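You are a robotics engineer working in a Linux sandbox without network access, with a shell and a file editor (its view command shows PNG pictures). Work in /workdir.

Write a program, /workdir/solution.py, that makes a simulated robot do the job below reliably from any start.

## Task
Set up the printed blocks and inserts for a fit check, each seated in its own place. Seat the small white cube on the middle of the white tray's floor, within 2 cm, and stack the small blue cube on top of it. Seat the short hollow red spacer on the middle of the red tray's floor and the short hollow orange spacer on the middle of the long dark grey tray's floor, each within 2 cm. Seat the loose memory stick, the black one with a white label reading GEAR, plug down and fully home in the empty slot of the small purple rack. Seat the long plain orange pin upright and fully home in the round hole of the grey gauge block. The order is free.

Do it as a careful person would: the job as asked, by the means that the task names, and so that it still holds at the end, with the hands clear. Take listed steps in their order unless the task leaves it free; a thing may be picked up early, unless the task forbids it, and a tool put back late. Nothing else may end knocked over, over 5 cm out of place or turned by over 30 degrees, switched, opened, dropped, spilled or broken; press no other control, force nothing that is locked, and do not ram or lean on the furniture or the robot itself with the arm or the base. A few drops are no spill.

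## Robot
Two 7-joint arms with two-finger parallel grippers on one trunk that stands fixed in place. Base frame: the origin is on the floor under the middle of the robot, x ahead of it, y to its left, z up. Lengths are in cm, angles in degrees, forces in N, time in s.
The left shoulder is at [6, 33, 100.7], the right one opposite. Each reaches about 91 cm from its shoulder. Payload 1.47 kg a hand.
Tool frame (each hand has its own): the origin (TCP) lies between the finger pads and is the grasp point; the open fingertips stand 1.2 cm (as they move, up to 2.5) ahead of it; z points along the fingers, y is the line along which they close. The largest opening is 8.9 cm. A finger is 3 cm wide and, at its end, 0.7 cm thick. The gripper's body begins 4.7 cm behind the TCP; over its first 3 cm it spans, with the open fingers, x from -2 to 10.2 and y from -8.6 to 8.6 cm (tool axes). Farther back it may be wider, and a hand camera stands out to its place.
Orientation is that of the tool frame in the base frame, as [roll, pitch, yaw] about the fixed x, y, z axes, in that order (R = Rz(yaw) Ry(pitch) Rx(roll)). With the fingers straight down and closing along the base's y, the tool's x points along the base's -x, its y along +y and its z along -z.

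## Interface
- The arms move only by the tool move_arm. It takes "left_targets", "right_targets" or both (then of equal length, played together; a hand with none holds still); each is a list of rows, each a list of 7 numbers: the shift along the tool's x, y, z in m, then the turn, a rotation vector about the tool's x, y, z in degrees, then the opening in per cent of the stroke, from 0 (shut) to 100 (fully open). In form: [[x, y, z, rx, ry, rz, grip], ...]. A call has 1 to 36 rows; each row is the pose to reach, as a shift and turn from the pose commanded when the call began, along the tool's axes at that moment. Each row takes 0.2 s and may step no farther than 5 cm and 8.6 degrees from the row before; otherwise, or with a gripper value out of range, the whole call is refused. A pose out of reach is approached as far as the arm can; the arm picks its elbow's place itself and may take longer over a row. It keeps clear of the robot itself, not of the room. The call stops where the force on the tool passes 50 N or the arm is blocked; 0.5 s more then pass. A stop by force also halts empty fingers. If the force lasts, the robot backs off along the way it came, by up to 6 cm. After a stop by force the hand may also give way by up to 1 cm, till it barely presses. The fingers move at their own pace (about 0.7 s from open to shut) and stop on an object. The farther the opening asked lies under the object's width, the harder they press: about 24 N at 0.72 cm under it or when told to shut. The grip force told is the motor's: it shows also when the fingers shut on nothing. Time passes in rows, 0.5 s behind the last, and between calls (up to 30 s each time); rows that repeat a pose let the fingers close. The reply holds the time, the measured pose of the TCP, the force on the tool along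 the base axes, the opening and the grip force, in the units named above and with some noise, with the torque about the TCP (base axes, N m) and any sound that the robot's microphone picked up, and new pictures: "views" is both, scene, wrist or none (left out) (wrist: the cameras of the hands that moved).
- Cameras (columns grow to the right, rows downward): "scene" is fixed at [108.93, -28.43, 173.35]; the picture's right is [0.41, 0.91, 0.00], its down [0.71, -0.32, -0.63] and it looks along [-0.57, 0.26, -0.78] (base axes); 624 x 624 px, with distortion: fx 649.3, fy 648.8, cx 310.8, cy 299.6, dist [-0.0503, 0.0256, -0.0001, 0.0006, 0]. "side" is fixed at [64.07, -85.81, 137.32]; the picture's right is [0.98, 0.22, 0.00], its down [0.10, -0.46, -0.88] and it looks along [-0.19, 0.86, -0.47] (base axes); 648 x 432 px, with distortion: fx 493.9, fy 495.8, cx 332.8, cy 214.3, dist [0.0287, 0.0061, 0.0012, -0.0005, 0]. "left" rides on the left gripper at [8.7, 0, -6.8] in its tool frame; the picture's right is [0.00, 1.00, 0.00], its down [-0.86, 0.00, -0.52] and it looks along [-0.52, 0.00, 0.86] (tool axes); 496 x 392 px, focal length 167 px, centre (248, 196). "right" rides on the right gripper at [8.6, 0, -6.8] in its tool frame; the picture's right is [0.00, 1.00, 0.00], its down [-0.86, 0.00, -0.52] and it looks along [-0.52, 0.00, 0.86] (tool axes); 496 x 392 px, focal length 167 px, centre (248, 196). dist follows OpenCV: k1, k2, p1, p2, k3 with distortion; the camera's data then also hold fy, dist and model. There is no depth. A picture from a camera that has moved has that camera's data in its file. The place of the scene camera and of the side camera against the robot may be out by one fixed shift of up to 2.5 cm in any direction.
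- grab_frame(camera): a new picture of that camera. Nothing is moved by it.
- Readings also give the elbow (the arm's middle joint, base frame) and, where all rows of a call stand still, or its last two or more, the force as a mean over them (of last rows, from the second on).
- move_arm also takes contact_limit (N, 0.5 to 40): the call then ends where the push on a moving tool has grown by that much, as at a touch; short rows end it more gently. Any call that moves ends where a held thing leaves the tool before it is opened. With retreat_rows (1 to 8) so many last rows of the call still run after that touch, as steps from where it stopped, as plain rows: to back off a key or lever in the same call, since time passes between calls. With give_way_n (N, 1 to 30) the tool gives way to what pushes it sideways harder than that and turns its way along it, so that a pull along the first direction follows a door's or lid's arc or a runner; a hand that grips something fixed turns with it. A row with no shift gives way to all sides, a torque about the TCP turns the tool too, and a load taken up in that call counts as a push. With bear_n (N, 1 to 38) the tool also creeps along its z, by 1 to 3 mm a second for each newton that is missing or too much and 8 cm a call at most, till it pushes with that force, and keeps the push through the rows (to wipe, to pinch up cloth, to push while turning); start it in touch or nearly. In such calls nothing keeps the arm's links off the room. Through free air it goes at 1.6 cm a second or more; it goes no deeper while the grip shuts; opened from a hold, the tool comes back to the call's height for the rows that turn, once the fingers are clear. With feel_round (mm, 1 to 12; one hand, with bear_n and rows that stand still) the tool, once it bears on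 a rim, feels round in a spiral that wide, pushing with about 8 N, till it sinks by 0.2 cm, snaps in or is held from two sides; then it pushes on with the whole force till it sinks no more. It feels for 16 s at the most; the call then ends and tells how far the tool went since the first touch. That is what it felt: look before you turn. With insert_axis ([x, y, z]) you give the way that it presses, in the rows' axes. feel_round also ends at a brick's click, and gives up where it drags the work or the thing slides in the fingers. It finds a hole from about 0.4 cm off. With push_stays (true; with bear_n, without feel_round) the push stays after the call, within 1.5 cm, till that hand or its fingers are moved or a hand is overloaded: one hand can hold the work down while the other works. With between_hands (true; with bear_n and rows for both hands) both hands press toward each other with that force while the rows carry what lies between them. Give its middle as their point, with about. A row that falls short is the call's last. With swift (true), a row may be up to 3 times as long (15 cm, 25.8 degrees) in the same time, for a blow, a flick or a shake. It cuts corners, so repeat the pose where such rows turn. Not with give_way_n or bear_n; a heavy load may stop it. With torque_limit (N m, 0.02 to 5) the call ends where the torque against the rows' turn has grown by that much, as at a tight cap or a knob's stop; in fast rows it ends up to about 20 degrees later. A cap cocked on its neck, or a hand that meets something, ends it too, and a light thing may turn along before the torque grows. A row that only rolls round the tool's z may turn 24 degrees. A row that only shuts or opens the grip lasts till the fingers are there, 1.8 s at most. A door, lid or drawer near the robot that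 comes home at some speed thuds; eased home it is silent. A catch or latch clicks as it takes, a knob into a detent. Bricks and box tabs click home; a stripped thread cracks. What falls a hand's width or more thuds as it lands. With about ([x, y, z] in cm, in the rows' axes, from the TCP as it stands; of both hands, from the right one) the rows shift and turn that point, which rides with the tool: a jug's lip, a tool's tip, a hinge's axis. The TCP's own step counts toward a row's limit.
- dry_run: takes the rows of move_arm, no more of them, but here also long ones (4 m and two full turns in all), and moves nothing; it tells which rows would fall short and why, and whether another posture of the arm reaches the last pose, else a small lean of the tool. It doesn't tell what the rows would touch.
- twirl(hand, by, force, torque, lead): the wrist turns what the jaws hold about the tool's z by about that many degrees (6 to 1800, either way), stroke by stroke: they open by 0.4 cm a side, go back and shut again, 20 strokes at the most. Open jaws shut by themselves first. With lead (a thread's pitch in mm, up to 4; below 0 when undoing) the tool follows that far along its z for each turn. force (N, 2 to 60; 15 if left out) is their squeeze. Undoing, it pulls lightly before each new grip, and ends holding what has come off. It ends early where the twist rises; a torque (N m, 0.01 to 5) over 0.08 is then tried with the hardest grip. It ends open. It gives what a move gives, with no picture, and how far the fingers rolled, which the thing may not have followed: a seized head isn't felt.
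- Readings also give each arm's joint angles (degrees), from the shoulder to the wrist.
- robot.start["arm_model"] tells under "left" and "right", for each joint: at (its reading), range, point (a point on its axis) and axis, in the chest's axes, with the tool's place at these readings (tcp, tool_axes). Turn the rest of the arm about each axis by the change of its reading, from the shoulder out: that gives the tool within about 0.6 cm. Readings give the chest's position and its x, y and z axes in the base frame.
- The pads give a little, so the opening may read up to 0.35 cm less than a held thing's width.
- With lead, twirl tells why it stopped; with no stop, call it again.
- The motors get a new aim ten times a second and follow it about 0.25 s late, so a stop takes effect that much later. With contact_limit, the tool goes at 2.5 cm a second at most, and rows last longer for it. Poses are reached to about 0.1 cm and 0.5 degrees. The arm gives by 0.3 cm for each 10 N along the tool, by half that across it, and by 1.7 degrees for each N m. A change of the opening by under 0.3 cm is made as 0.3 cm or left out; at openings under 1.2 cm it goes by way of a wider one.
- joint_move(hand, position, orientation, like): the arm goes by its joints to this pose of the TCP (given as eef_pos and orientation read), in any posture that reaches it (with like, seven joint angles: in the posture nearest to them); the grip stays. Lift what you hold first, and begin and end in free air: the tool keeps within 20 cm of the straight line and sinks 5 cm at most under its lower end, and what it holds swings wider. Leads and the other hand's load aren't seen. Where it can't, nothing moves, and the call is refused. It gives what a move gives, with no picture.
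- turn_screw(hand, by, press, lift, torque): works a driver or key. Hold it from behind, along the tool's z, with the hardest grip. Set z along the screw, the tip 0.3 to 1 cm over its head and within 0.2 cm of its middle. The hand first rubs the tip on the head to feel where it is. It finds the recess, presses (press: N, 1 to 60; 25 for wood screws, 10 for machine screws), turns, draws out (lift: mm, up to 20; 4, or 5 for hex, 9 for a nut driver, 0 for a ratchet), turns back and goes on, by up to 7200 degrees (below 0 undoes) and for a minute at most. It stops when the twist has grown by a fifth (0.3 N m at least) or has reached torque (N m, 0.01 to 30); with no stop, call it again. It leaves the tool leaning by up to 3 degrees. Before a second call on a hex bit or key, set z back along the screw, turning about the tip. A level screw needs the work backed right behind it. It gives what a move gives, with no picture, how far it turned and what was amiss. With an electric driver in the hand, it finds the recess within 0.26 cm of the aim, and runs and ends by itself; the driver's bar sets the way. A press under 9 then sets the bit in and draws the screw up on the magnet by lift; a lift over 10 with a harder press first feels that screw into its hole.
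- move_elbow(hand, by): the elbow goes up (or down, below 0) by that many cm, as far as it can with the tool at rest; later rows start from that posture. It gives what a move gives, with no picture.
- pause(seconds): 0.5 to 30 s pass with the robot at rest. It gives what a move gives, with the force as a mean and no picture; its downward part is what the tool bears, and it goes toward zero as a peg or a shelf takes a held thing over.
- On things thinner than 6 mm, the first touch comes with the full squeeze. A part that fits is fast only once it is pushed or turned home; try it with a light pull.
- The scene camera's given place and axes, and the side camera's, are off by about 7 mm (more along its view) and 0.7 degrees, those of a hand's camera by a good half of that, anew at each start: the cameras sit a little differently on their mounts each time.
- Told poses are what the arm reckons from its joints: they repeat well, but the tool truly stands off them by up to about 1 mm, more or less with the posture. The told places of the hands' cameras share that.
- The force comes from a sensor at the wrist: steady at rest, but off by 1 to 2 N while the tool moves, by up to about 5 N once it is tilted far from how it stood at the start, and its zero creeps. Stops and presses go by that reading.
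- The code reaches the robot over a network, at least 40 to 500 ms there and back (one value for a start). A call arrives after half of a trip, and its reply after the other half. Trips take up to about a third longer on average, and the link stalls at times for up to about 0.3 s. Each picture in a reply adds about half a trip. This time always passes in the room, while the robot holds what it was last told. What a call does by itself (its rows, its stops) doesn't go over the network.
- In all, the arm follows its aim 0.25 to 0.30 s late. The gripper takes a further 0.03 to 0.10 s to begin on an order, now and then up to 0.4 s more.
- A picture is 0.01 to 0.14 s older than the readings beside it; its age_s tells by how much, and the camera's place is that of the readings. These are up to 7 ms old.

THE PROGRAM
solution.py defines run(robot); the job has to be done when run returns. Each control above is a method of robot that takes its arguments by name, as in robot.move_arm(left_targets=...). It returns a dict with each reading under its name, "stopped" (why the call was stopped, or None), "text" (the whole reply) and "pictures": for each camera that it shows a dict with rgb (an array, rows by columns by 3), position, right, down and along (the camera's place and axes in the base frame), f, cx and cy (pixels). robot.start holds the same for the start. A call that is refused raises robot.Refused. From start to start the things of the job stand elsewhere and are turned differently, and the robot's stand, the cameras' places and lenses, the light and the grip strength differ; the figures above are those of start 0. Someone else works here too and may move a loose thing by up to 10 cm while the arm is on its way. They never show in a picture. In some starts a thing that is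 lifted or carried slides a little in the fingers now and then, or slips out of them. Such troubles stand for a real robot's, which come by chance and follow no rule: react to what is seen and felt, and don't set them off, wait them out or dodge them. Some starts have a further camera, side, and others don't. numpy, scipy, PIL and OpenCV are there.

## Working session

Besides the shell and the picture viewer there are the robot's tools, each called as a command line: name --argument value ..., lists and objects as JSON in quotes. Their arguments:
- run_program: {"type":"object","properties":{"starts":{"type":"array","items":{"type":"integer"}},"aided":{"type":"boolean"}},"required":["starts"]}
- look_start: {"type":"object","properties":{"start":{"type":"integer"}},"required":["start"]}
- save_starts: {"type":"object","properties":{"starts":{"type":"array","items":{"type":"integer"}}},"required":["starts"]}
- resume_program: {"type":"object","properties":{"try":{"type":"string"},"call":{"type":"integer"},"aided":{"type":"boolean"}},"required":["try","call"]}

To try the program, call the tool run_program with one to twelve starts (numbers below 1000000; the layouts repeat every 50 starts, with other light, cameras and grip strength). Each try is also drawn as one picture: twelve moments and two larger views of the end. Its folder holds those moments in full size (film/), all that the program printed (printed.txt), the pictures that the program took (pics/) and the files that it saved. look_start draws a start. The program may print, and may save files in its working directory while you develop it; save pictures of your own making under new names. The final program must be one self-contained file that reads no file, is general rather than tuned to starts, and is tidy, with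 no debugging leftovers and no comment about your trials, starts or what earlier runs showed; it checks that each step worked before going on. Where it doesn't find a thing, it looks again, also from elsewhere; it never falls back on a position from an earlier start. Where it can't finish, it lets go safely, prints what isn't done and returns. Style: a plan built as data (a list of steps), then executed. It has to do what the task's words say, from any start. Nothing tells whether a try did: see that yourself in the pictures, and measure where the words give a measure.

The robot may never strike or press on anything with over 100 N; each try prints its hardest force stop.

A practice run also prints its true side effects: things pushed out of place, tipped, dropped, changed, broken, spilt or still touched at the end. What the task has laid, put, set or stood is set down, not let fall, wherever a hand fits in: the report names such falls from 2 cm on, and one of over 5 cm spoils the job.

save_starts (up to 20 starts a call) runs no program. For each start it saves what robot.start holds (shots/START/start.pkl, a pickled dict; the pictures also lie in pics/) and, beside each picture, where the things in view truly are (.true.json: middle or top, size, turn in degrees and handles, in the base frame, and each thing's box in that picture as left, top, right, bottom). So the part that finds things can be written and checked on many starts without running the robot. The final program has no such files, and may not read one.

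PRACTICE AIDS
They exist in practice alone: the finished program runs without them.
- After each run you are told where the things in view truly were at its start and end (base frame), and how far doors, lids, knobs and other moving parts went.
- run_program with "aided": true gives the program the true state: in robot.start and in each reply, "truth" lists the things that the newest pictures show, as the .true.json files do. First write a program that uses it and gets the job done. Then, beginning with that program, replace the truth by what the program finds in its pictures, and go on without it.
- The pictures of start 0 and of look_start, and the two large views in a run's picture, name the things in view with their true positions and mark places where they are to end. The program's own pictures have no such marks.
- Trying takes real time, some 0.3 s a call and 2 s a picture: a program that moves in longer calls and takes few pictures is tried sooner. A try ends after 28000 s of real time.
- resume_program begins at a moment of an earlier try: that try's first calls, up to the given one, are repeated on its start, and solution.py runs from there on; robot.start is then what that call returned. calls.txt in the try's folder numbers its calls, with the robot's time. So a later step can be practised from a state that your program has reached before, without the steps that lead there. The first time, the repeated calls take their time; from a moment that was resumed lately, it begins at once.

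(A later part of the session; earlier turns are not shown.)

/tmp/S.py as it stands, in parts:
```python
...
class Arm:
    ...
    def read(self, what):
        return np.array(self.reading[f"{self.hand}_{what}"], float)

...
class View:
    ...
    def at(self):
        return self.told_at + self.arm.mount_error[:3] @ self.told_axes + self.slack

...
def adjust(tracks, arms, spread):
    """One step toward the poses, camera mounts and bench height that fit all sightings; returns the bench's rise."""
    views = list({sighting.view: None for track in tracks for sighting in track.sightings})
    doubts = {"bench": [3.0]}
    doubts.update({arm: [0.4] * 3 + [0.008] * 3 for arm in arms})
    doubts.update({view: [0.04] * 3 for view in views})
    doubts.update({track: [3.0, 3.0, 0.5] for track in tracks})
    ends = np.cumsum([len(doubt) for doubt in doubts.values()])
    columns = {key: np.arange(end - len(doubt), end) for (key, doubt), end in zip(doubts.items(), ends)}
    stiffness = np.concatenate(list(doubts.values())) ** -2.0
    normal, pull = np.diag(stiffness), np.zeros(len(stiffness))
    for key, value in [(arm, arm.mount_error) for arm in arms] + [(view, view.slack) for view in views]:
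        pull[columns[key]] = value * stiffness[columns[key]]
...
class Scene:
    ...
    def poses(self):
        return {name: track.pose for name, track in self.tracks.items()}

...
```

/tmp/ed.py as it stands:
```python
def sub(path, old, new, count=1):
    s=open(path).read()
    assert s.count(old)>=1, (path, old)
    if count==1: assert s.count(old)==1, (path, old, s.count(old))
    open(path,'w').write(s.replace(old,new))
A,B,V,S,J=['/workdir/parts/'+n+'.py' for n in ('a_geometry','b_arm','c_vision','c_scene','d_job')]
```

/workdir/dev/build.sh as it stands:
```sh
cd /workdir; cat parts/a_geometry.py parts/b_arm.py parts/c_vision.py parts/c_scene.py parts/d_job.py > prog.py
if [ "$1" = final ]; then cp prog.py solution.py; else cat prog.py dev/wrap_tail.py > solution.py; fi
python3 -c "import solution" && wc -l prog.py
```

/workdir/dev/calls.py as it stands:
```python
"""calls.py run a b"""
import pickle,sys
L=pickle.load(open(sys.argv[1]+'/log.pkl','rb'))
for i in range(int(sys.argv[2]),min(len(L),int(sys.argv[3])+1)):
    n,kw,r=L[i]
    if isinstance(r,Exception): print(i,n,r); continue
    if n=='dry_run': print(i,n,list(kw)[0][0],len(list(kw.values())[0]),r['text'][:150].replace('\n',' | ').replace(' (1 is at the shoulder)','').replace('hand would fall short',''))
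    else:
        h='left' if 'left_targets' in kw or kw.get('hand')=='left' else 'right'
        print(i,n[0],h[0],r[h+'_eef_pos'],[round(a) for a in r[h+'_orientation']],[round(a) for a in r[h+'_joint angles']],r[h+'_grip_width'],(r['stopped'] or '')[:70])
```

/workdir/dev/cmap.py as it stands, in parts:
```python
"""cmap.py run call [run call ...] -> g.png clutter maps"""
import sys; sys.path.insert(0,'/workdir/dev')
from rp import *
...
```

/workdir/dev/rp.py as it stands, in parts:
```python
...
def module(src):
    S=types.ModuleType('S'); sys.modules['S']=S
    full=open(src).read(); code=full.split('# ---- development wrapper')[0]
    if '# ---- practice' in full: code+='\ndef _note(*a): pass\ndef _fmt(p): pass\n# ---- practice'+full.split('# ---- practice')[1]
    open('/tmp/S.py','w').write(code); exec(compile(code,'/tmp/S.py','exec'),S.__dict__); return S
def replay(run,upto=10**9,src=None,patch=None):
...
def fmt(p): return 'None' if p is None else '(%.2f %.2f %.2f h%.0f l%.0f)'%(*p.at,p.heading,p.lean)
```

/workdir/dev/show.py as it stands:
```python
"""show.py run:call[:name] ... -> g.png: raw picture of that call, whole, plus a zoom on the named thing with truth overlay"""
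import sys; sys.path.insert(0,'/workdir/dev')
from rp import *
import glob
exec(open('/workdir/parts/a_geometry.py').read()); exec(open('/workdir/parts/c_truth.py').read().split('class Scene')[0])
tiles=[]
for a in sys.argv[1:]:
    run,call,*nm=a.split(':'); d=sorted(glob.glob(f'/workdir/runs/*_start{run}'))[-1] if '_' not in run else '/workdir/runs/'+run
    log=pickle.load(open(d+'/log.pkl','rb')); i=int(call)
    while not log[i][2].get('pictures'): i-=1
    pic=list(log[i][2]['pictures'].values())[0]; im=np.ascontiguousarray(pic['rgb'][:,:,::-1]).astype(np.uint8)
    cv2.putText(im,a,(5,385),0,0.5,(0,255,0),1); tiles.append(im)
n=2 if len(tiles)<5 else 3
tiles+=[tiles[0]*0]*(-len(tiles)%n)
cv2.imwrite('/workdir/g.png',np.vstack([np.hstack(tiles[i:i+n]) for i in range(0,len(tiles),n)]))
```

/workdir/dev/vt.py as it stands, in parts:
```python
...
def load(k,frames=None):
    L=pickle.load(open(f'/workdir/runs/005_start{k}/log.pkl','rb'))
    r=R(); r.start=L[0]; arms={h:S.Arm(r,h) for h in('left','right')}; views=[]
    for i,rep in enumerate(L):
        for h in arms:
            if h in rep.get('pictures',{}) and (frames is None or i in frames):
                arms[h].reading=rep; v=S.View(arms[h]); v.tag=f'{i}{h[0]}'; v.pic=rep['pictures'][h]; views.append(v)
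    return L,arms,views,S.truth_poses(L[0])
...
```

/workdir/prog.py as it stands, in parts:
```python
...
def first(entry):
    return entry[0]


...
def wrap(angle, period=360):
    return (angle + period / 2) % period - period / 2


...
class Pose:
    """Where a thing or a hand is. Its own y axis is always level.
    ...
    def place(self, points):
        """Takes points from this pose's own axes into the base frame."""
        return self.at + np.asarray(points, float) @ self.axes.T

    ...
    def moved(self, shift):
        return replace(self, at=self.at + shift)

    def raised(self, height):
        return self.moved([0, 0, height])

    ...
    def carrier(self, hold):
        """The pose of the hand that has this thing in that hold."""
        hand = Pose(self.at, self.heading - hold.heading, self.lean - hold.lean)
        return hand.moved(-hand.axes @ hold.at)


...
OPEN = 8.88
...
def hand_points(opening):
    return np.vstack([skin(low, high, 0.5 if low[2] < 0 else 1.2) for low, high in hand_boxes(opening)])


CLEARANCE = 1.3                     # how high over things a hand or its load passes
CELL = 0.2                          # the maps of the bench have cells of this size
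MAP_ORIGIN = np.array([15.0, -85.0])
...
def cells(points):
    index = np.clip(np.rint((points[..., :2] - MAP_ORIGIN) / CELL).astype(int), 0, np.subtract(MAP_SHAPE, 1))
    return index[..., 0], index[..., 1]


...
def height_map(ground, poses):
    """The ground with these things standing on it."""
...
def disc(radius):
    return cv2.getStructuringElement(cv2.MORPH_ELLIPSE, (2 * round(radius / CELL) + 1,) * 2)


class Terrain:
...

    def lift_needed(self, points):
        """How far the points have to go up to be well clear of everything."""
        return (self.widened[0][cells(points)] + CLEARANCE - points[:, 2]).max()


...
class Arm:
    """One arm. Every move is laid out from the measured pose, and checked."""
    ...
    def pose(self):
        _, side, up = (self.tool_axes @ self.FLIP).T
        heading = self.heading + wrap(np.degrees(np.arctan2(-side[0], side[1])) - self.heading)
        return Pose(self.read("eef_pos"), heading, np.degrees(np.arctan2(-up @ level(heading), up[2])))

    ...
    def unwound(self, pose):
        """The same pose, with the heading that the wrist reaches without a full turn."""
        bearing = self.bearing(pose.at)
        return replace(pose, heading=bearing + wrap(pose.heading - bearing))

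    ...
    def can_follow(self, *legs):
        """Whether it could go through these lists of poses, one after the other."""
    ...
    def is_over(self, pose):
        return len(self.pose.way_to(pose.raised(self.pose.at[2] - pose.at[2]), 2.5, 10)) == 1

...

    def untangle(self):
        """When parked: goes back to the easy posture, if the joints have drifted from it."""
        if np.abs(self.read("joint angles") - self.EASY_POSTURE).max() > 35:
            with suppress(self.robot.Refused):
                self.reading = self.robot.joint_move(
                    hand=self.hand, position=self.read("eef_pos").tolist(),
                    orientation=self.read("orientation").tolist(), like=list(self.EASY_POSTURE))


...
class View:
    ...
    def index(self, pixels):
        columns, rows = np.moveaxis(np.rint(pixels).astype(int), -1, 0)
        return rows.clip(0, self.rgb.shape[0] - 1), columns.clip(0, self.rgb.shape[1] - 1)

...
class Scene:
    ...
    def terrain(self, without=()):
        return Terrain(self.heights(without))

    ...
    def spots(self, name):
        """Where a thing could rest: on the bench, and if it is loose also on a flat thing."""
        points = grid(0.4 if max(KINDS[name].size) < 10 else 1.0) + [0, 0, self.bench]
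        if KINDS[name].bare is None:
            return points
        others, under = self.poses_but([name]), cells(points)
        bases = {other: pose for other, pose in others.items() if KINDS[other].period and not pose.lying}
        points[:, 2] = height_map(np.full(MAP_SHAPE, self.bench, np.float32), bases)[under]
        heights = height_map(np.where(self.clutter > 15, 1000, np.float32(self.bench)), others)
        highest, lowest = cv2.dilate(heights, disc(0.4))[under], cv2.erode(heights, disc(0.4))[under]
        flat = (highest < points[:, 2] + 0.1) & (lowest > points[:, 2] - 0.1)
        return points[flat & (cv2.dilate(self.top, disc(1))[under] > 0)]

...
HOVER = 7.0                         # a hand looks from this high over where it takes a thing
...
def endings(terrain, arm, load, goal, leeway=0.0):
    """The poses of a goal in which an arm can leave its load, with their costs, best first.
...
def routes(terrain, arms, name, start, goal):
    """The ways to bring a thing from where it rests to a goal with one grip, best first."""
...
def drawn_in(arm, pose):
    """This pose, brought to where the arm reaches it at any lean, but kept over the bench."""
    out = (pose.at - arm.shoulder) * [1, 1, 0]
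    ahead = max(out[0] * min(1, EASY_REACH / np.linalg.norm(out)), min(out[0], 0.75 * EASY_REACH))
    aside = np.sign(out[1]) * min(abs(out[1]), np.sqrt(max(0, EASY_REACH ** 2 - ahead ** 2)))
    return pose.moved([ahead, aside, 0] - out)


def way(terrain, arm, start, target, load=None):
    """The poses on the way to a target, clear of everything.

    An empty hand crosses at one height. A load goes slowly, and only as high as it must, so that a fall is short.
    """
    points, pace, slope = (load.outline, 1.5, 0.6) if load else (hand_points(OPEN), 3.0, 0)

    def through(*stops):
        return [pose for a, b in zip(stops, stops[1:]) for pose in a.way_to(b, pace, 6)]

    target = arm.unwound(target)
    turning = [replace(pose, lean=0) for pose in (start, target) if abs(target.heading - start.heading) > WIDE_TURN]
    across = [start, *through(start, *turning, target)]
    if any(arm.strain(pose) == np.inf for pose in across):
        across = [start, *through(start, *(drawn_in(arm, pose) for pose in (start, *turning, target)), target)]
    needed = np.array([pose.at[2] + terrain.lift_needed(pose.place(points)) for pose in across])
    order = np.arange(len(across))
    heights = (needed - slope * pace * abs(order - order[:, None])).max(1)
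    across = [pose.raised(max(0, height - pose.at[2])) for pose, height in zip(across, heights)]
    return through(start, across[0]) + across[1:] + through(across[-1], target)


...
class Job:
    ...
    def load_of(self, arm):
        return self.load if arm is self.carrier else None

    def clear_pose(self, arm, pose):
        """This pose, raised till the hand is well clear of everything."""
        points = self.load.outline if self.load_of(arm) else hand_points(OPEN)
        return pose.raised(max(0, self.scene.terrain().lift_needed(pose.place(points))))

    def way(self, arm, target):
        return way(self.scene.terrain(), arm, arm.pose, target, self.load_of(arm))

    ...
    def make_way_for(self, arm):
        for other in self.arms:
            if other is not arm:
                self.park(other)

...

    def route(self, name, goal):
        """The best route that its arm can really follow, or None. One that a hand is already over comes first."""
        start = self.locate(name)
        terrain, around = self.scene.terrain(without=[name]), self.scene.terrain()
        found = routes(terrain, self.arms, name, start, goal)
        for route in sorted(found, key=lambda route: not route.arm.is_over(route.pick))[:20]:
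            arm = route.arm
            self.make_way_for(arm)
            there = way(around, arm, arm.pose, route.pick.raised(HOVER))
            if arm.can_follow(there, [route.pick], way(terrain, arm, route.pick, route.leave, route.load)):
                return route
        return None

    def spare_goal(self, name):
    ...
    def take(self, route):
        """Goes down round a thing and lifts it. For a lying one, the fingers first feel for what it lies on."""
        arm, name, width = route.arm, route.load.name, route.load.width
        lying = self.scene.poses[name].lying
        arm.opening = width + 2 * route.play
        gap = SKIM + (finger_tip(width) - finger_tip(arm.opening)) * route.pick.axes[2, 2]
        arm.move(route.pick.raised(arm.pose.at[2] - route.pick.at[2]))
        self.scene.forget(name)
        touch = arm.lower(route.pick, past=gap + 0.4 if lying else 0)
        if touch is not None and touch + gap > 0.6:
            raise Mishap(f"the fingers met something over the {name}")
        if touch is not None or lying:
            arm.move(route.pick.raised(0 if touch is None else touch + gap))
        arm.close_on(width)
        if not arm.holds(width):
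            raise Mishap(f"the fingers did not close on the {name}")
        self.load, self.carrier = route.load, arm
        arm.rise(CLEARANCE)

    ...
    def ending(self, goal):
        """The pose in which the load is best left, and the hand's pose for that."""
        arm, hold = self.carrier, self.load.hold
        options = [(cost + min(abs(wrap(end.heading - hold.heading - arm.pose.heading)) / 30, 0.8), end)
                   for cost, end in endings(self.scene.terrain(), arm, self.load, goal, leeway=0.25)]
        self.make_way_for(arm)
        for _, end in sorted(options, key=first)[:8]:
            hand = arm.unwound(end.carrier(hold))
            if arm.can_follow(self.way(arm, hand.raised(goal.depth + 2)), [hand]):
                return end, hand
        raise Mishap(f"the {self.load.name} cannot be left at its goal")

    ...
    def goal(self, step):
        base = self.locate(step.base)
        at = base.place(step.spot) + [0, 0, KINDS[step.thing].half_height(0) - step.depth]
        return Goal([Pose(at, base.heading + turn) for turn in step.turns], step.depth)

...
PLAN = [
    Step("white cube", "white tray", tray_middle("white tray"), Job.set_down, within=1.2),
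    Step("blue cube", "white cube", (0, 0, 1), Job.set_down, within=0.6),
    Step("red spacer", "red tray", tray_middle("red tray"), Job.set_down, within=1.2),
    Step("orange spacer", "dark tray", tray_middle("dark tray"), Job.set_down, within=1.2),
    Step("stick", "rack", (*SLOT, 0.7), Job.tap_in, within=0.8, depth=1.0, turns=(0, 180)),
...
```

View /workdir/g.png

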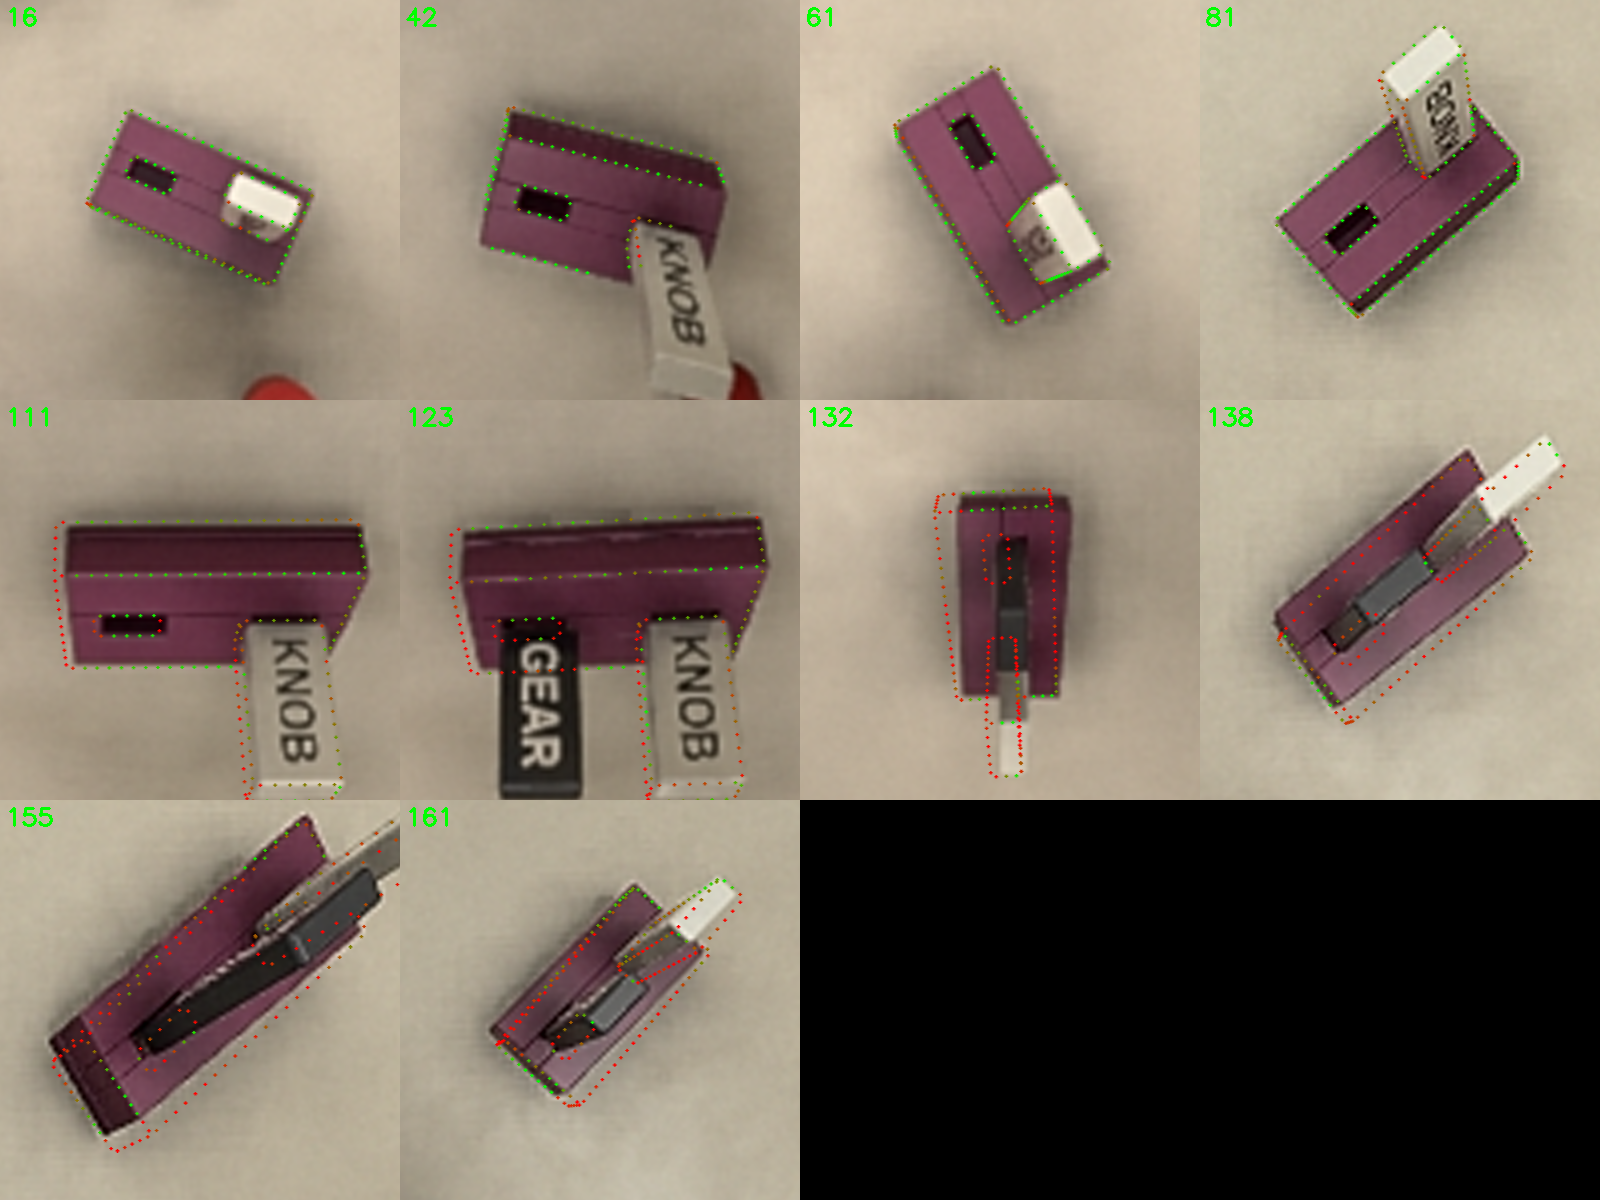

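```bash
cd /workdir && python3 dev/calls.py runs/024_start28 188 210 | cut -c1-170; python3 dev/show.py 024_start28:186 024_start28:191 024_start28:202 024_start28:205; python3 - <<'EOF'
import pickle
L=pickle.load(open('/workdir/runs/024_start22/log.pkl','rb'))
print({k:v for k,v in L[139][2].items()})
print(L[0][2]['arm_model']['right'])
EOF
```

```text
188 dry_run r 24 every row is in reach
189 dry_run r 24 every row is in reach
190 m r [54.87, 13.39, 99.87] [-180, -30, 57] [21, 21, 24, 98, -2, 34, -14] 8.88 
191 m r [54.87, 13.34, 99.91] [-180, -30, 56] [21, 21, 24, 98, -2, 34, -14] 8.88 
192 dry_run r 13 every row is in reach
193 m r [54.88, 13.37, 100.02] [-180, -30, 56] [21, 21, 24, 98, -2, 34, -14] 4.56 
194 m r [54.86, 13.36, 92.73] [-180, -30, 56] [22, 26, 23, 103, -4, 24, -13] 4.56 stopped in row 32 (right hand): the force on the tool changed by as mu
195 m r [54.84, 13.34, 93.06] [-180, -30, 56] [22, 26, 23, 103, -4, 24, -13] 4.56 
196 m r [54.84, 13.34, 93.07] [-180, -30, 56] [21, 26, 23, 104, -4, 23, -14] 0.91 
197 m r [54.84, 13.34, 93.07] [-180, -30, 56] [21, 26, 23, 104, -4, 23, -14] 1.52 
198 m r [54.8, 13.35, 105.04] [180, -30, 57] [20, 19, 25, 93, -1, 40, -14] 1.52 
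199 m r [54.77, 13.38, 104.98] [180, -30, 57] [20, 19, 25, 93, -1, 40, -14] 8.88 
200 dry_run r 9 every row is in reach
201 m r [35.72, 6.94, 102.83] [-180, -30, 46] [24, -18, 29, 134, 9, 32, 1] 8.88 
202 m r [35.73, 6.94, 102.8] [-180, -30, 46] [24, -18, 29, 134, 9, 32, 1] 8.88 
203 dry_run r 9 every row is in reach
204 m r [54.99, 3.86, 102.75] [-180, -30, 43] [16, 7, 21, 111, 2, 33, -9] 8.88 
205 m r [54.95, 3.87, 102.76] [-180, -30, 43] [16, 7, 21, 111, 2, 33, -9] 8.88 
206 dry_run r 7 every row is in reach
207 m r [45.11, 14.15, 102.73] [-180, -30, 44] [27, 7, 25, 111, -12, 34, 16] 8.88 
208 m r [45.16, 14.11, 102.73] [-180, -30, 44] [27, 7, 25, 111, -12, 33, 16] 8.88 
209 m r [27.07, -52.06, 120.07] [180, -10, 0] [5, -45, -26, 112, -16, 100, -20] 8.88 
210 dry_run l 22 every row is in reach
{'stopped': None, 'text': 'every row is in reach', 'every row is in reach': '', 'pictures': {}}
{'at': [61.77, -24.55, -22.45, 110.31, -9.13, 92.54, -139.25], 'range': [[-175.0, 175.0], [-116.0, 118.0], [-175.0, 175.0], [-3.0, 181.0], [-175.0, 175.0], [-95.0, 178.0], [-175.0, 175.0]], 'point': [[6.0, -33.0, 0.0], [6.0, -33.0, 0.0], [0.24, -43.72, 26.65], [4.1, -40.78, 28.67], [30.56, -19.59, 37.83], [30.56, -19.59, 37.83], [36.31, -14.63, 28.13]], 'axis': [[0.0, 0.0, 1.0], [-0.8811, 0.473, 0.0], [-0.1965, -0.366, 0.9096], [-0.65, 0.7432, 0.1586], [0.7566, 0.6524, 0.0443], [-0.653, 0.7574, 0.0001], [-0.0001, 0.0001, -1.0]], 'slides': [False, False, False, False, False, False, False], 'tcp': [36.31, -14.63, 13.15], 'tool_axes': [[-1.0, -0.0003, 0.0002], [-0.0003, 1.0, 0.0001], [-0.0001, 0.0001, -1.0]]}
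```

View /workdir/g.png

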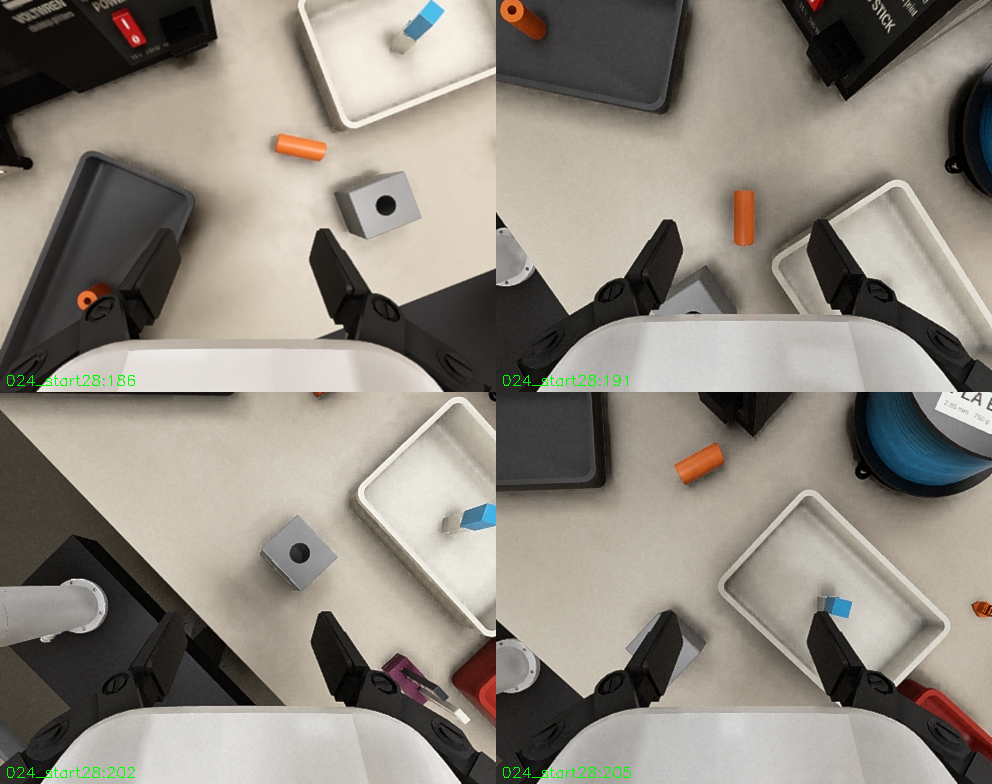

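```bash
cd /workdir && cat > dev/calib.py <<'EOF'
"""calib.py 'prior' runs : bench, mounts and rack/gauge errors after the survey"""
import sys; sys.path.insert(0,'/workdir/dev')
from rp import *
import os
prior=sys.argv[1]
src=open('prog.py').read(); old='[0.4] * 3 + [0.008] * 3'; assert old in src
f=f'/tmp/cal_{os.getpid()}.py'; open(f,'w').write(src.replace(old,prior))
out=[]
for run in sys.argv[2:]:
    S,job,log=replay(run,19,src=f); sc=job.scene
    g=sc.poses['gauge'].at[:2]; r=sc.poses['rack'].at[:2]
    eg=g-[5*round(g[0]/5),5*round((g[1]-3)/5)+3]; er=r-5*np.round(r/5)
    out.append([sc.bench-90,*eg,*er]); print(run[5:],np.array(out[-1]),[a.mount_error[:3] for a in job.arms],flush=True)
print(prior,'rms',np.sqrt((np.array(out)**2).mean(0)).round(3).tolist(),'max',np.abs(out).max(0))
EOF
sed -i "s#open('/tmp/S.py','w').write(code); exec(compile(code,'/tmp/S.py','exec')#import os; nm='/tmp/S%d.py'%os.getpid(); open(nm,'w').write(code); exec(compile(code,nm,'exec')#" dev/rp.py
R="runs/024_* runs/023_*"
(python3 dev/calib.py '[0.4] * 3 + [0.008] * 3' $R > /tmp/c1.txt 2>&1) & (python3 dev/calib.py '[0.3, 0.3, 1.0] + [0.008] * 3' $R > /tmp/c2.txt 2>&1); wait; cat /tmp/c1.txt /tmp/c2.txt
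```

```text
024_start20 [ 0.07  0.01 -0.01  0.05 -0.01] [array([-0.04,  0.4 , -0.18]), array([0.1 , 0.06, 0.68])]
024_start21 [ 0.18 -0.05 -0.09 -0.06 -0.09] [array([0.2 , 0.01, 0.19]), array([-0.18, -0.13,  0.41])]
024_start22 [ 0.01 -0.    0.07  0.    0.06] [array([ 0.  , -0.64,  0.08]), array([-0.15, -0.45,  0.35])]
024_start23 [-0.08 -0.01 -0.   -0.   -0.  ] [array([ 0.02, -0.44, -0.19]), array([ 0.11,  0.14, -0.13])]
024_start24 [ 0.09  0.02 -0.01  0.03  0.  ] [array([ 0.26, -0.02,  0.19]), array([ 0.04, -0.36, -0.45])]
024_start25 [ 0.28 -0.07 -0.07 -0.09 -0.08] [array([-0.18, -0.01, -0.07]), array([-0.04, -0.02,  0.57])]
024_start26 [ 0.03 -0.05 -0.09 -0.06 -0.06] [array([ 0.2 , -0.07,  0.34]), array([-0.06, -0.24, -0.53])]
024_start27 [-0.11  0.02  0.   -0.01 -0.02] [array([0.01, 0.  , 0.73]), array([-0.08, -0.09, -0.8 ])]
024_start28 [-0.04  0.04 -0.07  0.01 -0.05] [array([0.13, 0.06, 0.18]), array([ 0.01,  0.48, -0.24])]
024_start29 [ 0.03 -0.05 -0.05 -0.05 -0.03] [array([ 0.22, -0.4 , -0.  ]), array([0.54, 0.34, 0.35])]
023_start150 [ 0.06 -0.   -0.03 -0.03 -0.02] [array([-0.04, -0.27, -0.7 ]), array([ 0.15, -0.09,  0.41])]
023_start151 [ 0.11  0.03 -0.02 -0.04 -0.01] [array([-0.19, -0.42, -0.46]), array([ 0.25, -0.07, -0.26])]
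023_start152 [-0.11  0.03 -0.04  0.05 -0.04] [array([-0.08, -0.29, -0.4 ]), array([ 0.14,  0.27, -0.49])]
023_start153 [-0.08  0.01 -0.04 -0.01 -0.02] [array([-0.29, -0.48, -0.7 ]), array([ 0.14, -0.27, -0.45])]
023_start154 [ 0.03 -0.04  0.01 -0.09 -0.01] [array([-0.03,  0.73,  0.01]), array([-0.04, -0.33,  0.47])]
023_start155 [-0.22 -0.   -0.09  0.01 -0.06] [array([ 0.43, -0.25, -0.08]), array([-0.31,  0.34, -0.38])]
023_start157 [-0.2  -0.05 -0.04 -0.03 -0.04] [array([-0.11,  0.19, -0.25]), array([ 0.33,  0.12, -0.85])]
023_start158 [-0.11  0.    0.01 -0.    0.  ] [array([ 0.14, -0.28, -0.53]), array([-0.12, -0.1 ,  0.15])]
[0.4] * 3 + [0.008] * 3 rms [0.124, 0.034, 0.051, 0.044, 0.043] max [0.28 0.07 0.09 0.09 0.09]
024_start20 [-0.    0.03 -0.01  0.06 -0.01] [array([-0.05,  0.38, -0.12]), array([0.11, 0.05, 0.76])]
024_start21 [ 0.12 -0.03 -0.09 -0.05 -0.09] [array([ 0.19, -0.01,  0.24]), array([-0.17, -0.14,  0.47])]
024_start22 [-0.01  0.    0.07  0.01  0.06] [array([ 0.  , -0.64,  0.11]), array([-0.14, -0.45,  0.38])]
024_start23 [-0.05 -0.02 -0.   -0.01 -0.  ] [array([ 0.03, -0.43, -0.23]), array([ 0.11,  0.15, -0.17])]
024_start24 [ 0.11  0.02 -0.01  0.02  0.  ] [array([ 0.26, -0.02,  0.16]), array([ 0.03, -0.35, -0.47])]
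024_start25 [ 0.24 -0.06 -0.07 -0.08 -0.08] [array([-0.18, -0.02, -0.03]), array([-0.03, -0.02,  0.61])]
024_start26 [ 0.06 -0.04 -0.08 -0.05 -0.05] [array([ 0.21, -0.04,  0.33]), array([-0.09, -0.24, -0.6 ])]
024_start27 [-0.1   0.01  0.01 -0.01 -0.02] [array([0.01, 0.01, 0.73]), array([-0.09, -0.09, -0.81])]
024_start28 [-0.05  0.04 -0.07  0.02 -0.05] [array([0.13, 0.05, 0.19]), array([ 0.01,  0.48, -0.23])]
024_start29 [ 0.   -0.04 -0.05 -0.05 -0.03] [array([ 0.21, -0.41,  0.03]), array([0.54, 0.33, 0.38])]
023_start150 [ 0.09 -0.01 -0.03 -0.04 -0.02] [array([-0.04, -0.26, -0.73]), array([ 0.15, -0.08,  0.38])]
023_start151 [ 0.19  0.02 -0.02 -0.06 -0.01] [array([-0.18, -0.4 , -0.54]), array([ 0.24, -0.06, -0.34])]
023_start152 [-0.01  0.01 -0.04  0.03 -0.04] [array([-0.06, -0.26, -0.49]), array([ 0.14,  0.29, -0.58])]
023_start153 [ 0.06 -0.02 -0.04 -0.04 -0.02] [array([-0.28, -0.46, -0.85]), array([ 0.13, -0.24, -0.58])]
023_start154 [-0.   -0.03  0.01 -0.08 -0.01] [array([-0.03,  0.71,  0.05]), array([-0.04, -0.34,  0.51])]
023_start155 [-0.18 -0.01 -0.09  0.   -0.06] [array([ 0.42, -0.24, -0.12]), array([-0.31,  0.34, -0.42])]
023_start157 [-0.11 -0.07 -0.04 -0.05 -0.04] [array([-0.1 ,  0.21, -0.34]), array([ 0.32,  0.13, -0.94])]
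023_start158 [-0.07 -0.01  0.01 -0.01  0.  ] [array([ 0.14, -0.26, -0.57]), array([-0.13, -0.09,  0.11])]
[0.3, 0.3, 1.0] + [0.008] * 3 rms [0.105, 0.032, 0.05, 0.044, 0.042] max [0.24 0.07 0.09 0.08 0.09]
```

```bash
cd /workdir && cat > /tmp/ed2.py <<'EOF'
exec(open('/tmp/ed.py').read())
sub(V,'[0.4] * 3 + [0.008] * 3','[0.35, 0.35, 0.9] + [0.008] * 3')
sub(S,'''        heights = height_map(np.where(self.clutter > 15, 1000, np.float32(self.bench)), others)
''','''        bulky = cv2.morphologyEx(self.clutter, cv2.MORPH_OPEN, disc(2.6)) > 15
        heights = height_map(np.where(bulky, 1000, np.float32(self.bench)), others)
''')
sub(A,'''    def lift_needed(self, points):
        """How far the points have to go up to be well clear of everything."""
        return (self.widened[0][cells(points)] + CLEARANCE - points[:, 2]).max()
''','''    def lift_needed(self, points, slow=False):
        """How far the points have to go up to be well clear of everything.

        If they move slowly, they would rather pass closer beside something tall than go over it.
        """
        under = cells(points)
        wide, close = ((heights[under] + CLEARANCE - points[:, 2]).max() for heights in self.widened[:2])
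        return close if slow and wide > close + TALL else wide
''')
sub(A,'''CELL = 0.2  ''','''TALL = 9.0                          # anything higher is not a thing of the job, and a fall from higher is a long one
CELL = 0.2  ''')
sub(J,'''terrain.lift_needed(pose.place(points)) for pose in across])''','''terrain.lift_needed(pose.place(points), bool(load)) for pose in across])''')
sub(J,'''        points = self.load.outline if self.load_of(arm) else hand_points(OPEN)
        return pose.raised(max(0, self.scene.terrain().lift_needed(pose.place(points))))
''','''        load = self.load_of(arm)
        points = pose.place(load.outline if load else hand_points(OPEN))
        return pose.raised(max(0, self.scene.terrain().lift_needed(points, bool(load))))
''')
sub(J,'''    """This pose, brought to where the arm reaches it at any lean, but kept over the bench."""
''','''    """This pose, brought to where the arm reaches it at any lean with its wrist bent, but kept over the bench."""
''')
sub(J,'''    return pose.moved([ahead, aside, 0] - out)
''','''    return Pose(pose.at - out + [ahead, aside, 0], pose.heading, min(pose.lean, 25))
''')
sub(J,'past=gap + 0.4 if lying','past=gap + 0.7 if lying')
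sub(J,'''        found = routes(terrain, self.arms, name, start, goal)
        for route in sorted(found, key=lambda route: not route.arm.is_over(route.pick))[:20]:
            arm = route.arm
            self.make_way_for(arm)
            there = way(around, arm, arm.pose, route.pick.raised(HOVER))
            if arm.can_follow(there, [route.pick], way(terrain, arm, route.pick, route.leave, route.load)):
                return route
        return None
''','''        found = sorted(routes(terrain, self.arms, name, start, goal), key=lambda route: not route.arm.is_over(route.pick))
        options = []
        for route in found[:40]:
            carry = way(terrain, route.arm, route.pick, route.leave, route.load)
            options.append((route.cost + self.risk(carry, route.load) - 5 * route.arm.is_over(route.pick), route, carry))
        for _, route, carry in sorted(options, key=first)[:20]:
            arm = route.arm
            self.make_way_for(arm)
            if arm.can_follow(way(around, arm, arm.pose, route.pick.raised(HOVER)), [route.pick], carry):
                return route
        return None
''')
sub(J,'''    def route(self, name, goal):
        """The best route that its arm can really follow, or None. One that a hand is already over comes first."""
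''','''    def risk(self, poses, load):
        """The cost of carrying a load so high that it would have a long fall."""
        height = max(pose.place(load.hold.at)[2] for pose in poses) - self.scene.bench
        return max(0, height - TALL) / 3

    def route(self, name, goal):
        """The best route that its arm can really follow, or None. One that a hand is already over is favoured."""
''')
sub(J,'''        arm, hold = self.carrier, self.load.hold
        options = [(cost + min(abs(wrap(end.heading - hold.heading - arm.pose.heading)) / 30, 0.8), end)
                   for cost, end in endings(self.scene.terrain(), arm, self.load, goal, leeway=0.25)]
        self.make_way_for(arm)
        for _, end in sorted(options, key=first)[:8]:
            hand = arm.unwound(end.carrier(hold))
            if arm.can_follow(self.way(arm, hand.raised(goal.depth + 2)), [hand]):
                return end, hand
''','''        arm, terrain, options = self.carrier, self.scene.terrain(), []
        for cost, end in endings(terrain, arm, self.load, goal, leeway=0.25):
            hand = arm.unwound(end.carrier(self.load.hold))
            carry = way(terrain, arm, arm.pose, hand.raised(goal.depth + 2), self.load)
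            turning = min(abs(wrap(hand.heading - arm.pose.heading)) / 30, 0.8)
            options.append((cost + turning + self.risk(carry, self.load), end, hand, carry))
        self.make_way_for(arm)
        for _, end, hand, carry in sorted(options, key=first)[:8]:
            if arm.can_follow(carry, [hand]):
                return end, hand
''')
EOF
python3 /tmp/ed2.py && bash dev/build.sh && cat > /tmp/d28.py <<'EOF'
import sys,time; sys.path.insert(0,'/workdir/dev')
from rp import *
for run,call,k in (('024_start28',56,2),('015_start110',None,2)):
    if call is None: call=19
    S,job,log=replay('runs/'+run,call if call<20 else 19,src='prog.py'); sc=job.scene
    print(run,{n:fmt(p) for n,p in sc.poses.items() if 'red' in n or n=='pin'})
    step=S.PLAN[k]; goal=job.goal(step); terrain=sc.terrain([step.thing]); t=time.time()
    found=S.routes(terrain,job.arms,step.thing,sc.poses[step.thing],goal); print(len(found),time.time()-t)
    for r in found[:60]:
        c=S.way(terrain,r.arm,r.pick,r.leave,r.load)
        print('  %.2f'%r.cost,r.arm.hand,fmt(r.pick),fmt(r.leave),'peak %.0f'%max(p.at[2] for p in c),'risk %.1f'%job.risk(c,r.load)) if found.index(r)<6 or job.risk(c,r.load)<1 and found.index(r)<40 else 0
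    print(time.time()-t)
S,job,log=replay('runs/024_start21',20,src='prog.py'); print(fmt(job.scene.poses.get('pin')))
EOF
python3 /tmp/d28.py
```

```text
1740 prog.py
024_start28 {'red tray': '(56.50 -25.46 91.71 h91 l0)', 'pin': '(57.24 16.94 92.96 h-19 l0)', 'red spacer': '(56.93 -40.20 90.96 h-46 l0)'}
50 0.2638411521911621
  2.46 right (56.32 -40.54 93.18 h29 l30) (55.80 -25.48 93.53 h361 l30) peak 98 risk 0.0
  2.46 right (56.32 -40.54 93.18 h29 l30) (55.83 -25.66 93.53 h376 l30) peak 98 risk 0.0
  2.98 right (56.03 -40.19 93.14 h-1 l40) (55.60 -25.48 93.49 h361 l40) peak 98 risk 0.0
  2.98 right (56.07 -39.96 93.14 h-16 l40) (55.60 -25.48 93.49 h361 l40) peak 98 risk 0.0
  2.98 right (56.03 -40.19 93.14 h-1 l40) (55.64 -25.72 93.49 h376 l40) peak 98 risk 0.0
  2.98 right (56.07 -39.96 93.14 h-16 l40) (55.64 -25.72 93.49 h376 l40) peak 98 risk 0.0
  3.00 right (56.43 -40.69 93.18 h44 l30) (55.80 -25.48 93.53 h361 l30) peak 98 risk 0.0
  3.00 right (56.43 -40.69 93.18 h44 l30) (55.83 -25.66 93.53 h376 l30) peak 98 risk 0.0
  3.07 right (56.06 -40.42 93.14 h14 l40) (55.60 -25.48 93.49 h361 l40) peak 98 risk 0.0
  3.07 right (56.06 -40.42 93.14 h14 l40) (55.64 -25.72 93.49 h376 l40) peak 98 risk 0.0
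  3.07 right (56.16 -39.74 93.14 h-31 l40) (55.60 -25.48 93.49 h361 l40) peak 98 risk 0.0
  3.08 right (56.16 -39.74 93.14 h-31 l40) (55.64 -25.72 93.49 h376 l40) peak 98 risk 0.0
  3.26 right (56.15 -40.64 93.14 h29 l40) (55.60 -25.48 93.49 h361 l40) peak 98 risk 0.0
  3.26 right (56.15 -40.64 93.14 h29 l40) (55.64 -25.72 93.49 h376 l40) peak 98 risk 0.0
  3.26 right (56.30 -39.56 93.14 h-46 l40) (55.60 -25.48 93.49 h361 l40) peak 98 risk 0.0
  3.27 right (56.30 -39.56 93.14 h-46 l40) (55.64 -25.72 93.49 h376 l40) peak 98 risk 0.0
  3.50 right (56.29 -40.83 93.14 h44 l40) (55.60 -25.48 93.49 h361 l40) peak 98 risk 0.0
  3.50 right (56.29 -40.83 93.14 h44 l40) (55.64 -25.72 93.49 h376 l40) peak 98 risk 0.0
  3.55 right (56.49 -39.42 93.14 h-61 l40) (55.60 -25.48 93.49 h361 l40) peak 98 risk 0.0
  3.55 right (56.49 -39.42 93.14 h-61 l40) (55.64 -25.72 93.49 h376 l40) peak 98 risk 0.0
  3.92 right (56.71 -39.33 93.14 h-76 l40) (55.60 -25.48 93.49 h361 l40) peak 98 risk 0.0
  3.93 right (56.71 -39.33 93.14 h-76 l40) (55.64 -25.72 93.49 h376 l40) peak 98 risk 0.0
  4.39 right (56.94 -39.30 93.14 h-91 l40) (55.60 -25.48 93.49 h361 l40) peak 98 risk 0.0
  4.39 right (56.94 -39.30 93.14 h-91 l40) (55.64 -25.72 93.49 h376 l40) peak 98 risk 0.0
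0.35453343391418457
015_start110 {'red tray': '(67.24 -28.34 91.78 h109 l0)', 'pin': '(48.63 -2.74 93.03 h26 l0)', 'red spacer': '(58.94 -45.35 91.03 h32 l0)'}
170 0.15553760528564453
  1.90 right (58.33 -45.03 93.25 h-28 l30) (66.54 -28.39 93.60 h364 l30) peak 112 risk 3.5
  1.94 right (58.33 -45.03 93.25 h-28 l30) (66.57 -28.57 93.60 h379 l30) peak 112 risk 3.5
  2.04 right (58.43 -44.88 93.25 h-43 l30) (66.54 -28.39 93.60 h364 l30) peak 112 risk 3.5
  2.08 right (58.43 -44.88 93.25 h-43 l30) (66.57 -28.57 93.60 h379 l30) peak 112 risk 3.5
  2.15 right (58.26 -45.20 93.25 h-13 l30) (66.54 -28.39 93.60 h364 l30) peak 112 risk 3.5
  2.20 right (58.26 -45.20 93.25 h-13 l30) (66.57 -28.57 93.60 h379 l30) peak 112 risk 3.5
  2.28 right (58.35 -45.73 93.25 h32 l30) (66.54 -28.39 93.60 h364 l30) peak 98 risk 0.0
  2.32 right (58.35 -45.73 93.25 h32 l30) (66.57 -28.57 93.60 h379 l30) peak 98 risk 0.0
  2.34 right (58.27 -45.56 93.25 h17 l30) (66.54 -28.39 93.60 h364 l30) peak 98 risk 0.0
  2.39 right (58.27 -45.56 93.25 h17 l30) (66.57 -28.57 93.60 h379 l30) peak 98 risk 0.0
  2.61 right (58.47 -45.87 93.25 h47 l30) (66.54 -28.39 93.60 h364 l30) peak 98 risk 0.0
  2.65 right (58.47 -45.87 93.25 h47 l30) (66.57 -28.57 93.60 h379 l30) peak 98 risk 0.0
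  2.70 right (58.07 -45.15 93.21 h-13 l40) (66.38 -28.63 93.56 h379 l40) peak 98 risk 0.0
  2.74 right (58.15 -44.93 93.21 h-28 l40) (66.38 -28.63 93.56 h379 l40) peak 98 risk 0.0
  2.75 right (58.04 -45.39 93.21 h2 l40) (66.38 -28.63 93.56 h379 l40) peak 98 risk 0.0
  2.89 right (58.29 -44.74 93.21 h-43 l40) (66.38 -28.63 93.56 h379 l40) peak 98 risk 0.0
  2.89 right (58.08 -45.62 93.21 h17 l40) (66.38 -28.63 93.56 h379 l40) peak 98 risk 0.0
  3.03 right (58.62 -45.97 93.25 h62 l30) (66.54 -28.39 93.60 h364 l30) peak 98 risk 0.0
  3.05 right (58.07 -45.15 93.21 h-13 l40) (66.34 -28.40 93.56 h364 l40) peak 98 risk 0.0
  3.07 right (58.62 -45.97 93.25 h62 l30) (66.57 -28.57 93.60 h379 l30) peak 98 risk 0.0
  3.10 right (58.15 -44.93 93.21 h-28 l40) (66.34 -28.40 93.56 h364 l40) peak 98 risk 0.0
  3.10 right (58.04 -45.39 93.21 h2 l40) (66.34 -28.40 93.56 h364 l40) peak 98 risk 0.0
  3.12 right (58.47 -44.59 93.21 h-58 l40) (66.38 -28.63 93.56 h379 l40) peak 98 risk 0.0
  3.13 right (58.18 -45.83 93.21 h32 l40) (66.38 -28.63 93.56 h379 l40) peak 98 risk 0.0
  3.24 right (58.29 -44.74 93.21 h-43 l40) (66.34 -28.40 93.56 h364 l40) peak 98 risk 0.0
  3.25 right (58.08 -45.62 93.21 h17 l40) (66.34 -28.40 93.56 h364 l40) peak 98 risk 0.0
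  3.33 right (58.64 -45.55 93.14 h32 l15) (66.87 -28.37 93.49 h364 l15) peak 98 risk 0.0
0.2629127502441406
(45.18 28.85 93.11 h43 l0)
```

```bash
cd /workdir && grep -n "joint_move" runs/024_start22/calls.txt | head; sed -n '168,173p' runs/024_start22/calls.txt | cut -c1-150; cat > solution.py <<'EOF'
def run(robot):
    E=[-10,-42,-20,112,-9,98,-27]
    def jm(pos,ori,like):
        try:
            r=robot.joint_move(hand='right',position=pos,orientation=ori,**({'like':like} if like else {}))
            print('ok',pos,ori,r['time'],r['right_joint angles'],r['right_eef_pos'],r['stopped']); return True
        except robot.Refused as e: print('refused',pos,ori,like,e); return False
    print(robot.start['right_joint angles'],robot.start['time'])
    P=[27,-52,120]
    for pos,lean in (([45,-52,125],60),([45,-52,130],80),([55,-60,135],90),([35,-52,125],40),([35,-52,135],10)):
        if jm(pos,[180,-lean,0],E):
            if jm(P,[180,-10,0],E): break
EOF
```

```text
203:203 431.8 s joint_move
168 343.2 s move_arm
169 344.1 s move_arm
170 349.6 s move_arm
171 350.0 s dry_run
172 350.3 s dry_run
173 356.8 s move_arm
```

resume_program --try "024_start22" --call 170

```text
start 22: the program ran to its end; ended at 358 s after 2 calls; force stops 0; side effects: none; picture: runs/025_start22/film.png
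truly, at the start (base frame, cm): printed test cube middle [39.6, -4.8, 91.0], turned 69.0 degrees; finished parts tray top [61.6, -2.5, 90.3], turned 115.0 degrees; printed test cube middle [45.4, -10.7, 91.0], turned -178.0 degrees; printed spacer middle [52.4, -44.2, 91.0], turned -16.0 degrees; scrap tray top [57.6, -33.5, 90.3], turned 174.0 degrees; printed spacer middle [37.0, 1.7, 91.0], turned 113.0 degrees; small prints tray top [55.2, 32.9, 90.3], turned 0.0 degrees; memory stick middle [44.1, 2.0, 93.9], turned -90.0 degrees; left rack slot top [45.0, -18.3, 90.4], turned -90.0 degrees; printed test pin middle [33.6, 45.1, 91.2], turned -14.0 degrees; gauge bore top [45.0, 3.0, 90.5], turned -90.0 degrees; memory stick middle [45.0, -21.7, 93.0], turned -90.0 degrees; stick rack middle [45.0, -20.0, 90.7], turned -90.0 degrees; bore gauge middle [45.0, 3.0, 91.7], turned -90.0 degrees; printer purge button middle [71.9, 16.5, 105.2], slid to -0.0 (shut 0.0, open 0.2); finished parts tray middle [61.6, -2.5, 91.5], turned 115.0 degrees
truly, at the end (base frame, cm): printed test cube middle [61.7, -2.4, 91.4], turned 70.0 degrees; finished parts tray top [61.6, -2.5, 90.3], turned 115.0 degrees; printed test cube middle [61.7, -2.4, 93.4], turned -170.0 degrees; printed spacer middle [57.6, -33.5, 91.4], turned -25.0 degrees; scrap tray top [57.6, -33.5, 90.3], turned 174.0 degrees; printed spacer middle [55.3, 32.8, 91.4], turned 118.0 degrees; small prints tray top [55.2, 32.9, 90.3], turned 0.0 degrees; memory stick middle [45.0, -18.3, 93.0], turned -90.0 degrees; left rack slot top [45.0, -18.3, 90.4], turned -90.0 degrees; printed test pin middle [40.5, -7.8, 91.2], turned -52.0 degrees; gauge bore top [45.0, 3.0, 90.5], turned -90.0 degrees; memory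 stick middle [45.0, -21.7, 93.0], turned -90.0 degrees
truly, parts that move: printer purge button slides from 0 (shut) to 2 (open) mm: -0 at the start, -0 to -0 on the way, -0 at the end; printer print button slides from 0 (shut) to 2 (open) mm: -0 at the start, -0 to -0 on the way, -0 at the end; printer stop button slides from 0 (shut) to 2 (open) mm: -0 at the start, -0 to -0 on the way, -0 at the end; printer load button slides from 0 (shut) to 2 (open) mm: -0 at the start, -0 to -0 on the way, -0 at the end; printer bed out button slides from 0 (shut) to 2 (open) mm: -0 at the start, -0 to -0 on the way, -0 at the end; dryer start button slides from 0 (shut) to 2 (open) mm: -0 at the start, -0 to -0 on the way, -0 at the end; printer power switch turns from -12 (shut) to 12 (open) degrees: 12 at the start, 12 to 12 on the way, 12 at the end; printer unload button slides from 0 (shut) to 2 (open) mm: -0 at the start, -0 to -0 on the way, -0 at the end
[126.4, 9.9, -175.3, 88.1, -171.2, -94.8, 132.0] 349.6
ok [45, -52, 125] [180, -60, 0] 355.9 [-35.1, -39.1, -2.2, 130.3, 45.6, 45.2, -57.4] [45.03, -51.99, 125.0] None
ok [27, -52, 120] [180, -10, 0] 357.9 [-9.8, -41.5, -19.8, 112.4, -8.8, 98.1, -28.0] [26.99, -52.03, 120.0] None
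```

```bash
cd /workdir && cat > /tmp/ed3.py <<'EOF'
exec(open('/tmp/ed.py').read())
s=open(B).read(); i=s.index('    def untangle(self):')
open(B,'w').write(s[:i]+'''    def swing_to(self, pose):
        """Goes to a pose by its joints, in the posture that is nearest to the easy one."""
        angles = Rotation.from_matrix(pose.axes @ self.FLIP).as_euler("xyz", degrees=True)
        self.reading = self.robot.joint_move(hand=self.hand, position=pose.at.tolist(), orientation=angles.tolist(),
                                             like=list(self.EASY_POSTURE))

    def untangle(self):
        """When parked: goes back to the easy posture; if the wrist has flipped over, by way of straightening it."""
        parked = self.pose
        straight = Pose(parked.at + [12, 0, 8], parked.heading, 60)
        for poses in ([parked], [straight, parked]):
            if np.abs(self.read("joint angles") - self.EASY_POSTURE).max() > 35:
                with suppress(self.robot.Refused):
                    for pose in poses:
                        self.swing_to(pose)


''')
sub(J,'''        found = sorted(routes(terrain, self.arms, name, start, goal), key=lambda route: not route.arm.is_over(route.pick))
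        options = []
        for route in found[:40]:
            carry = way(terrain, route.arm, route.pick, route.leave, route.load)
            options.append((route.cost + self.risk(carry, route.load) - 5 * route.arm.is_over(route.pick), route, carry))
''','''        found = [(route.cost - 5 * route.arm.is_over(route.pick), route)
                 for route in routes(terrain, self.arms, name, start, goal)]
        options = []
        for cost, route in sorted(found, key=first)[:40]:
            carry = way(terrain, route.arm, route.pick, route.leave, route.load)
            options.append((cost + self.risk(carry, route.load), route, carry))
''')
EOF
python3 /tmp/ed3.py && bash dev/build.sh final && awk 'length($0)>120 {print NR": "$0}' prog.py; cat >> solution.py <<'EOF'


def run(robot):
    arm=Arm.__new__(Arm); arm.robot=robot; arm.hand='right'; arm.reading=robot.start; arm.heading=0
    print(arm.read('joint angles')); arm.untangle(); print(arm.read('joint angles'),arm.pose,arm.reading['time'])
EOF
```

```text
1749 prog.py
```

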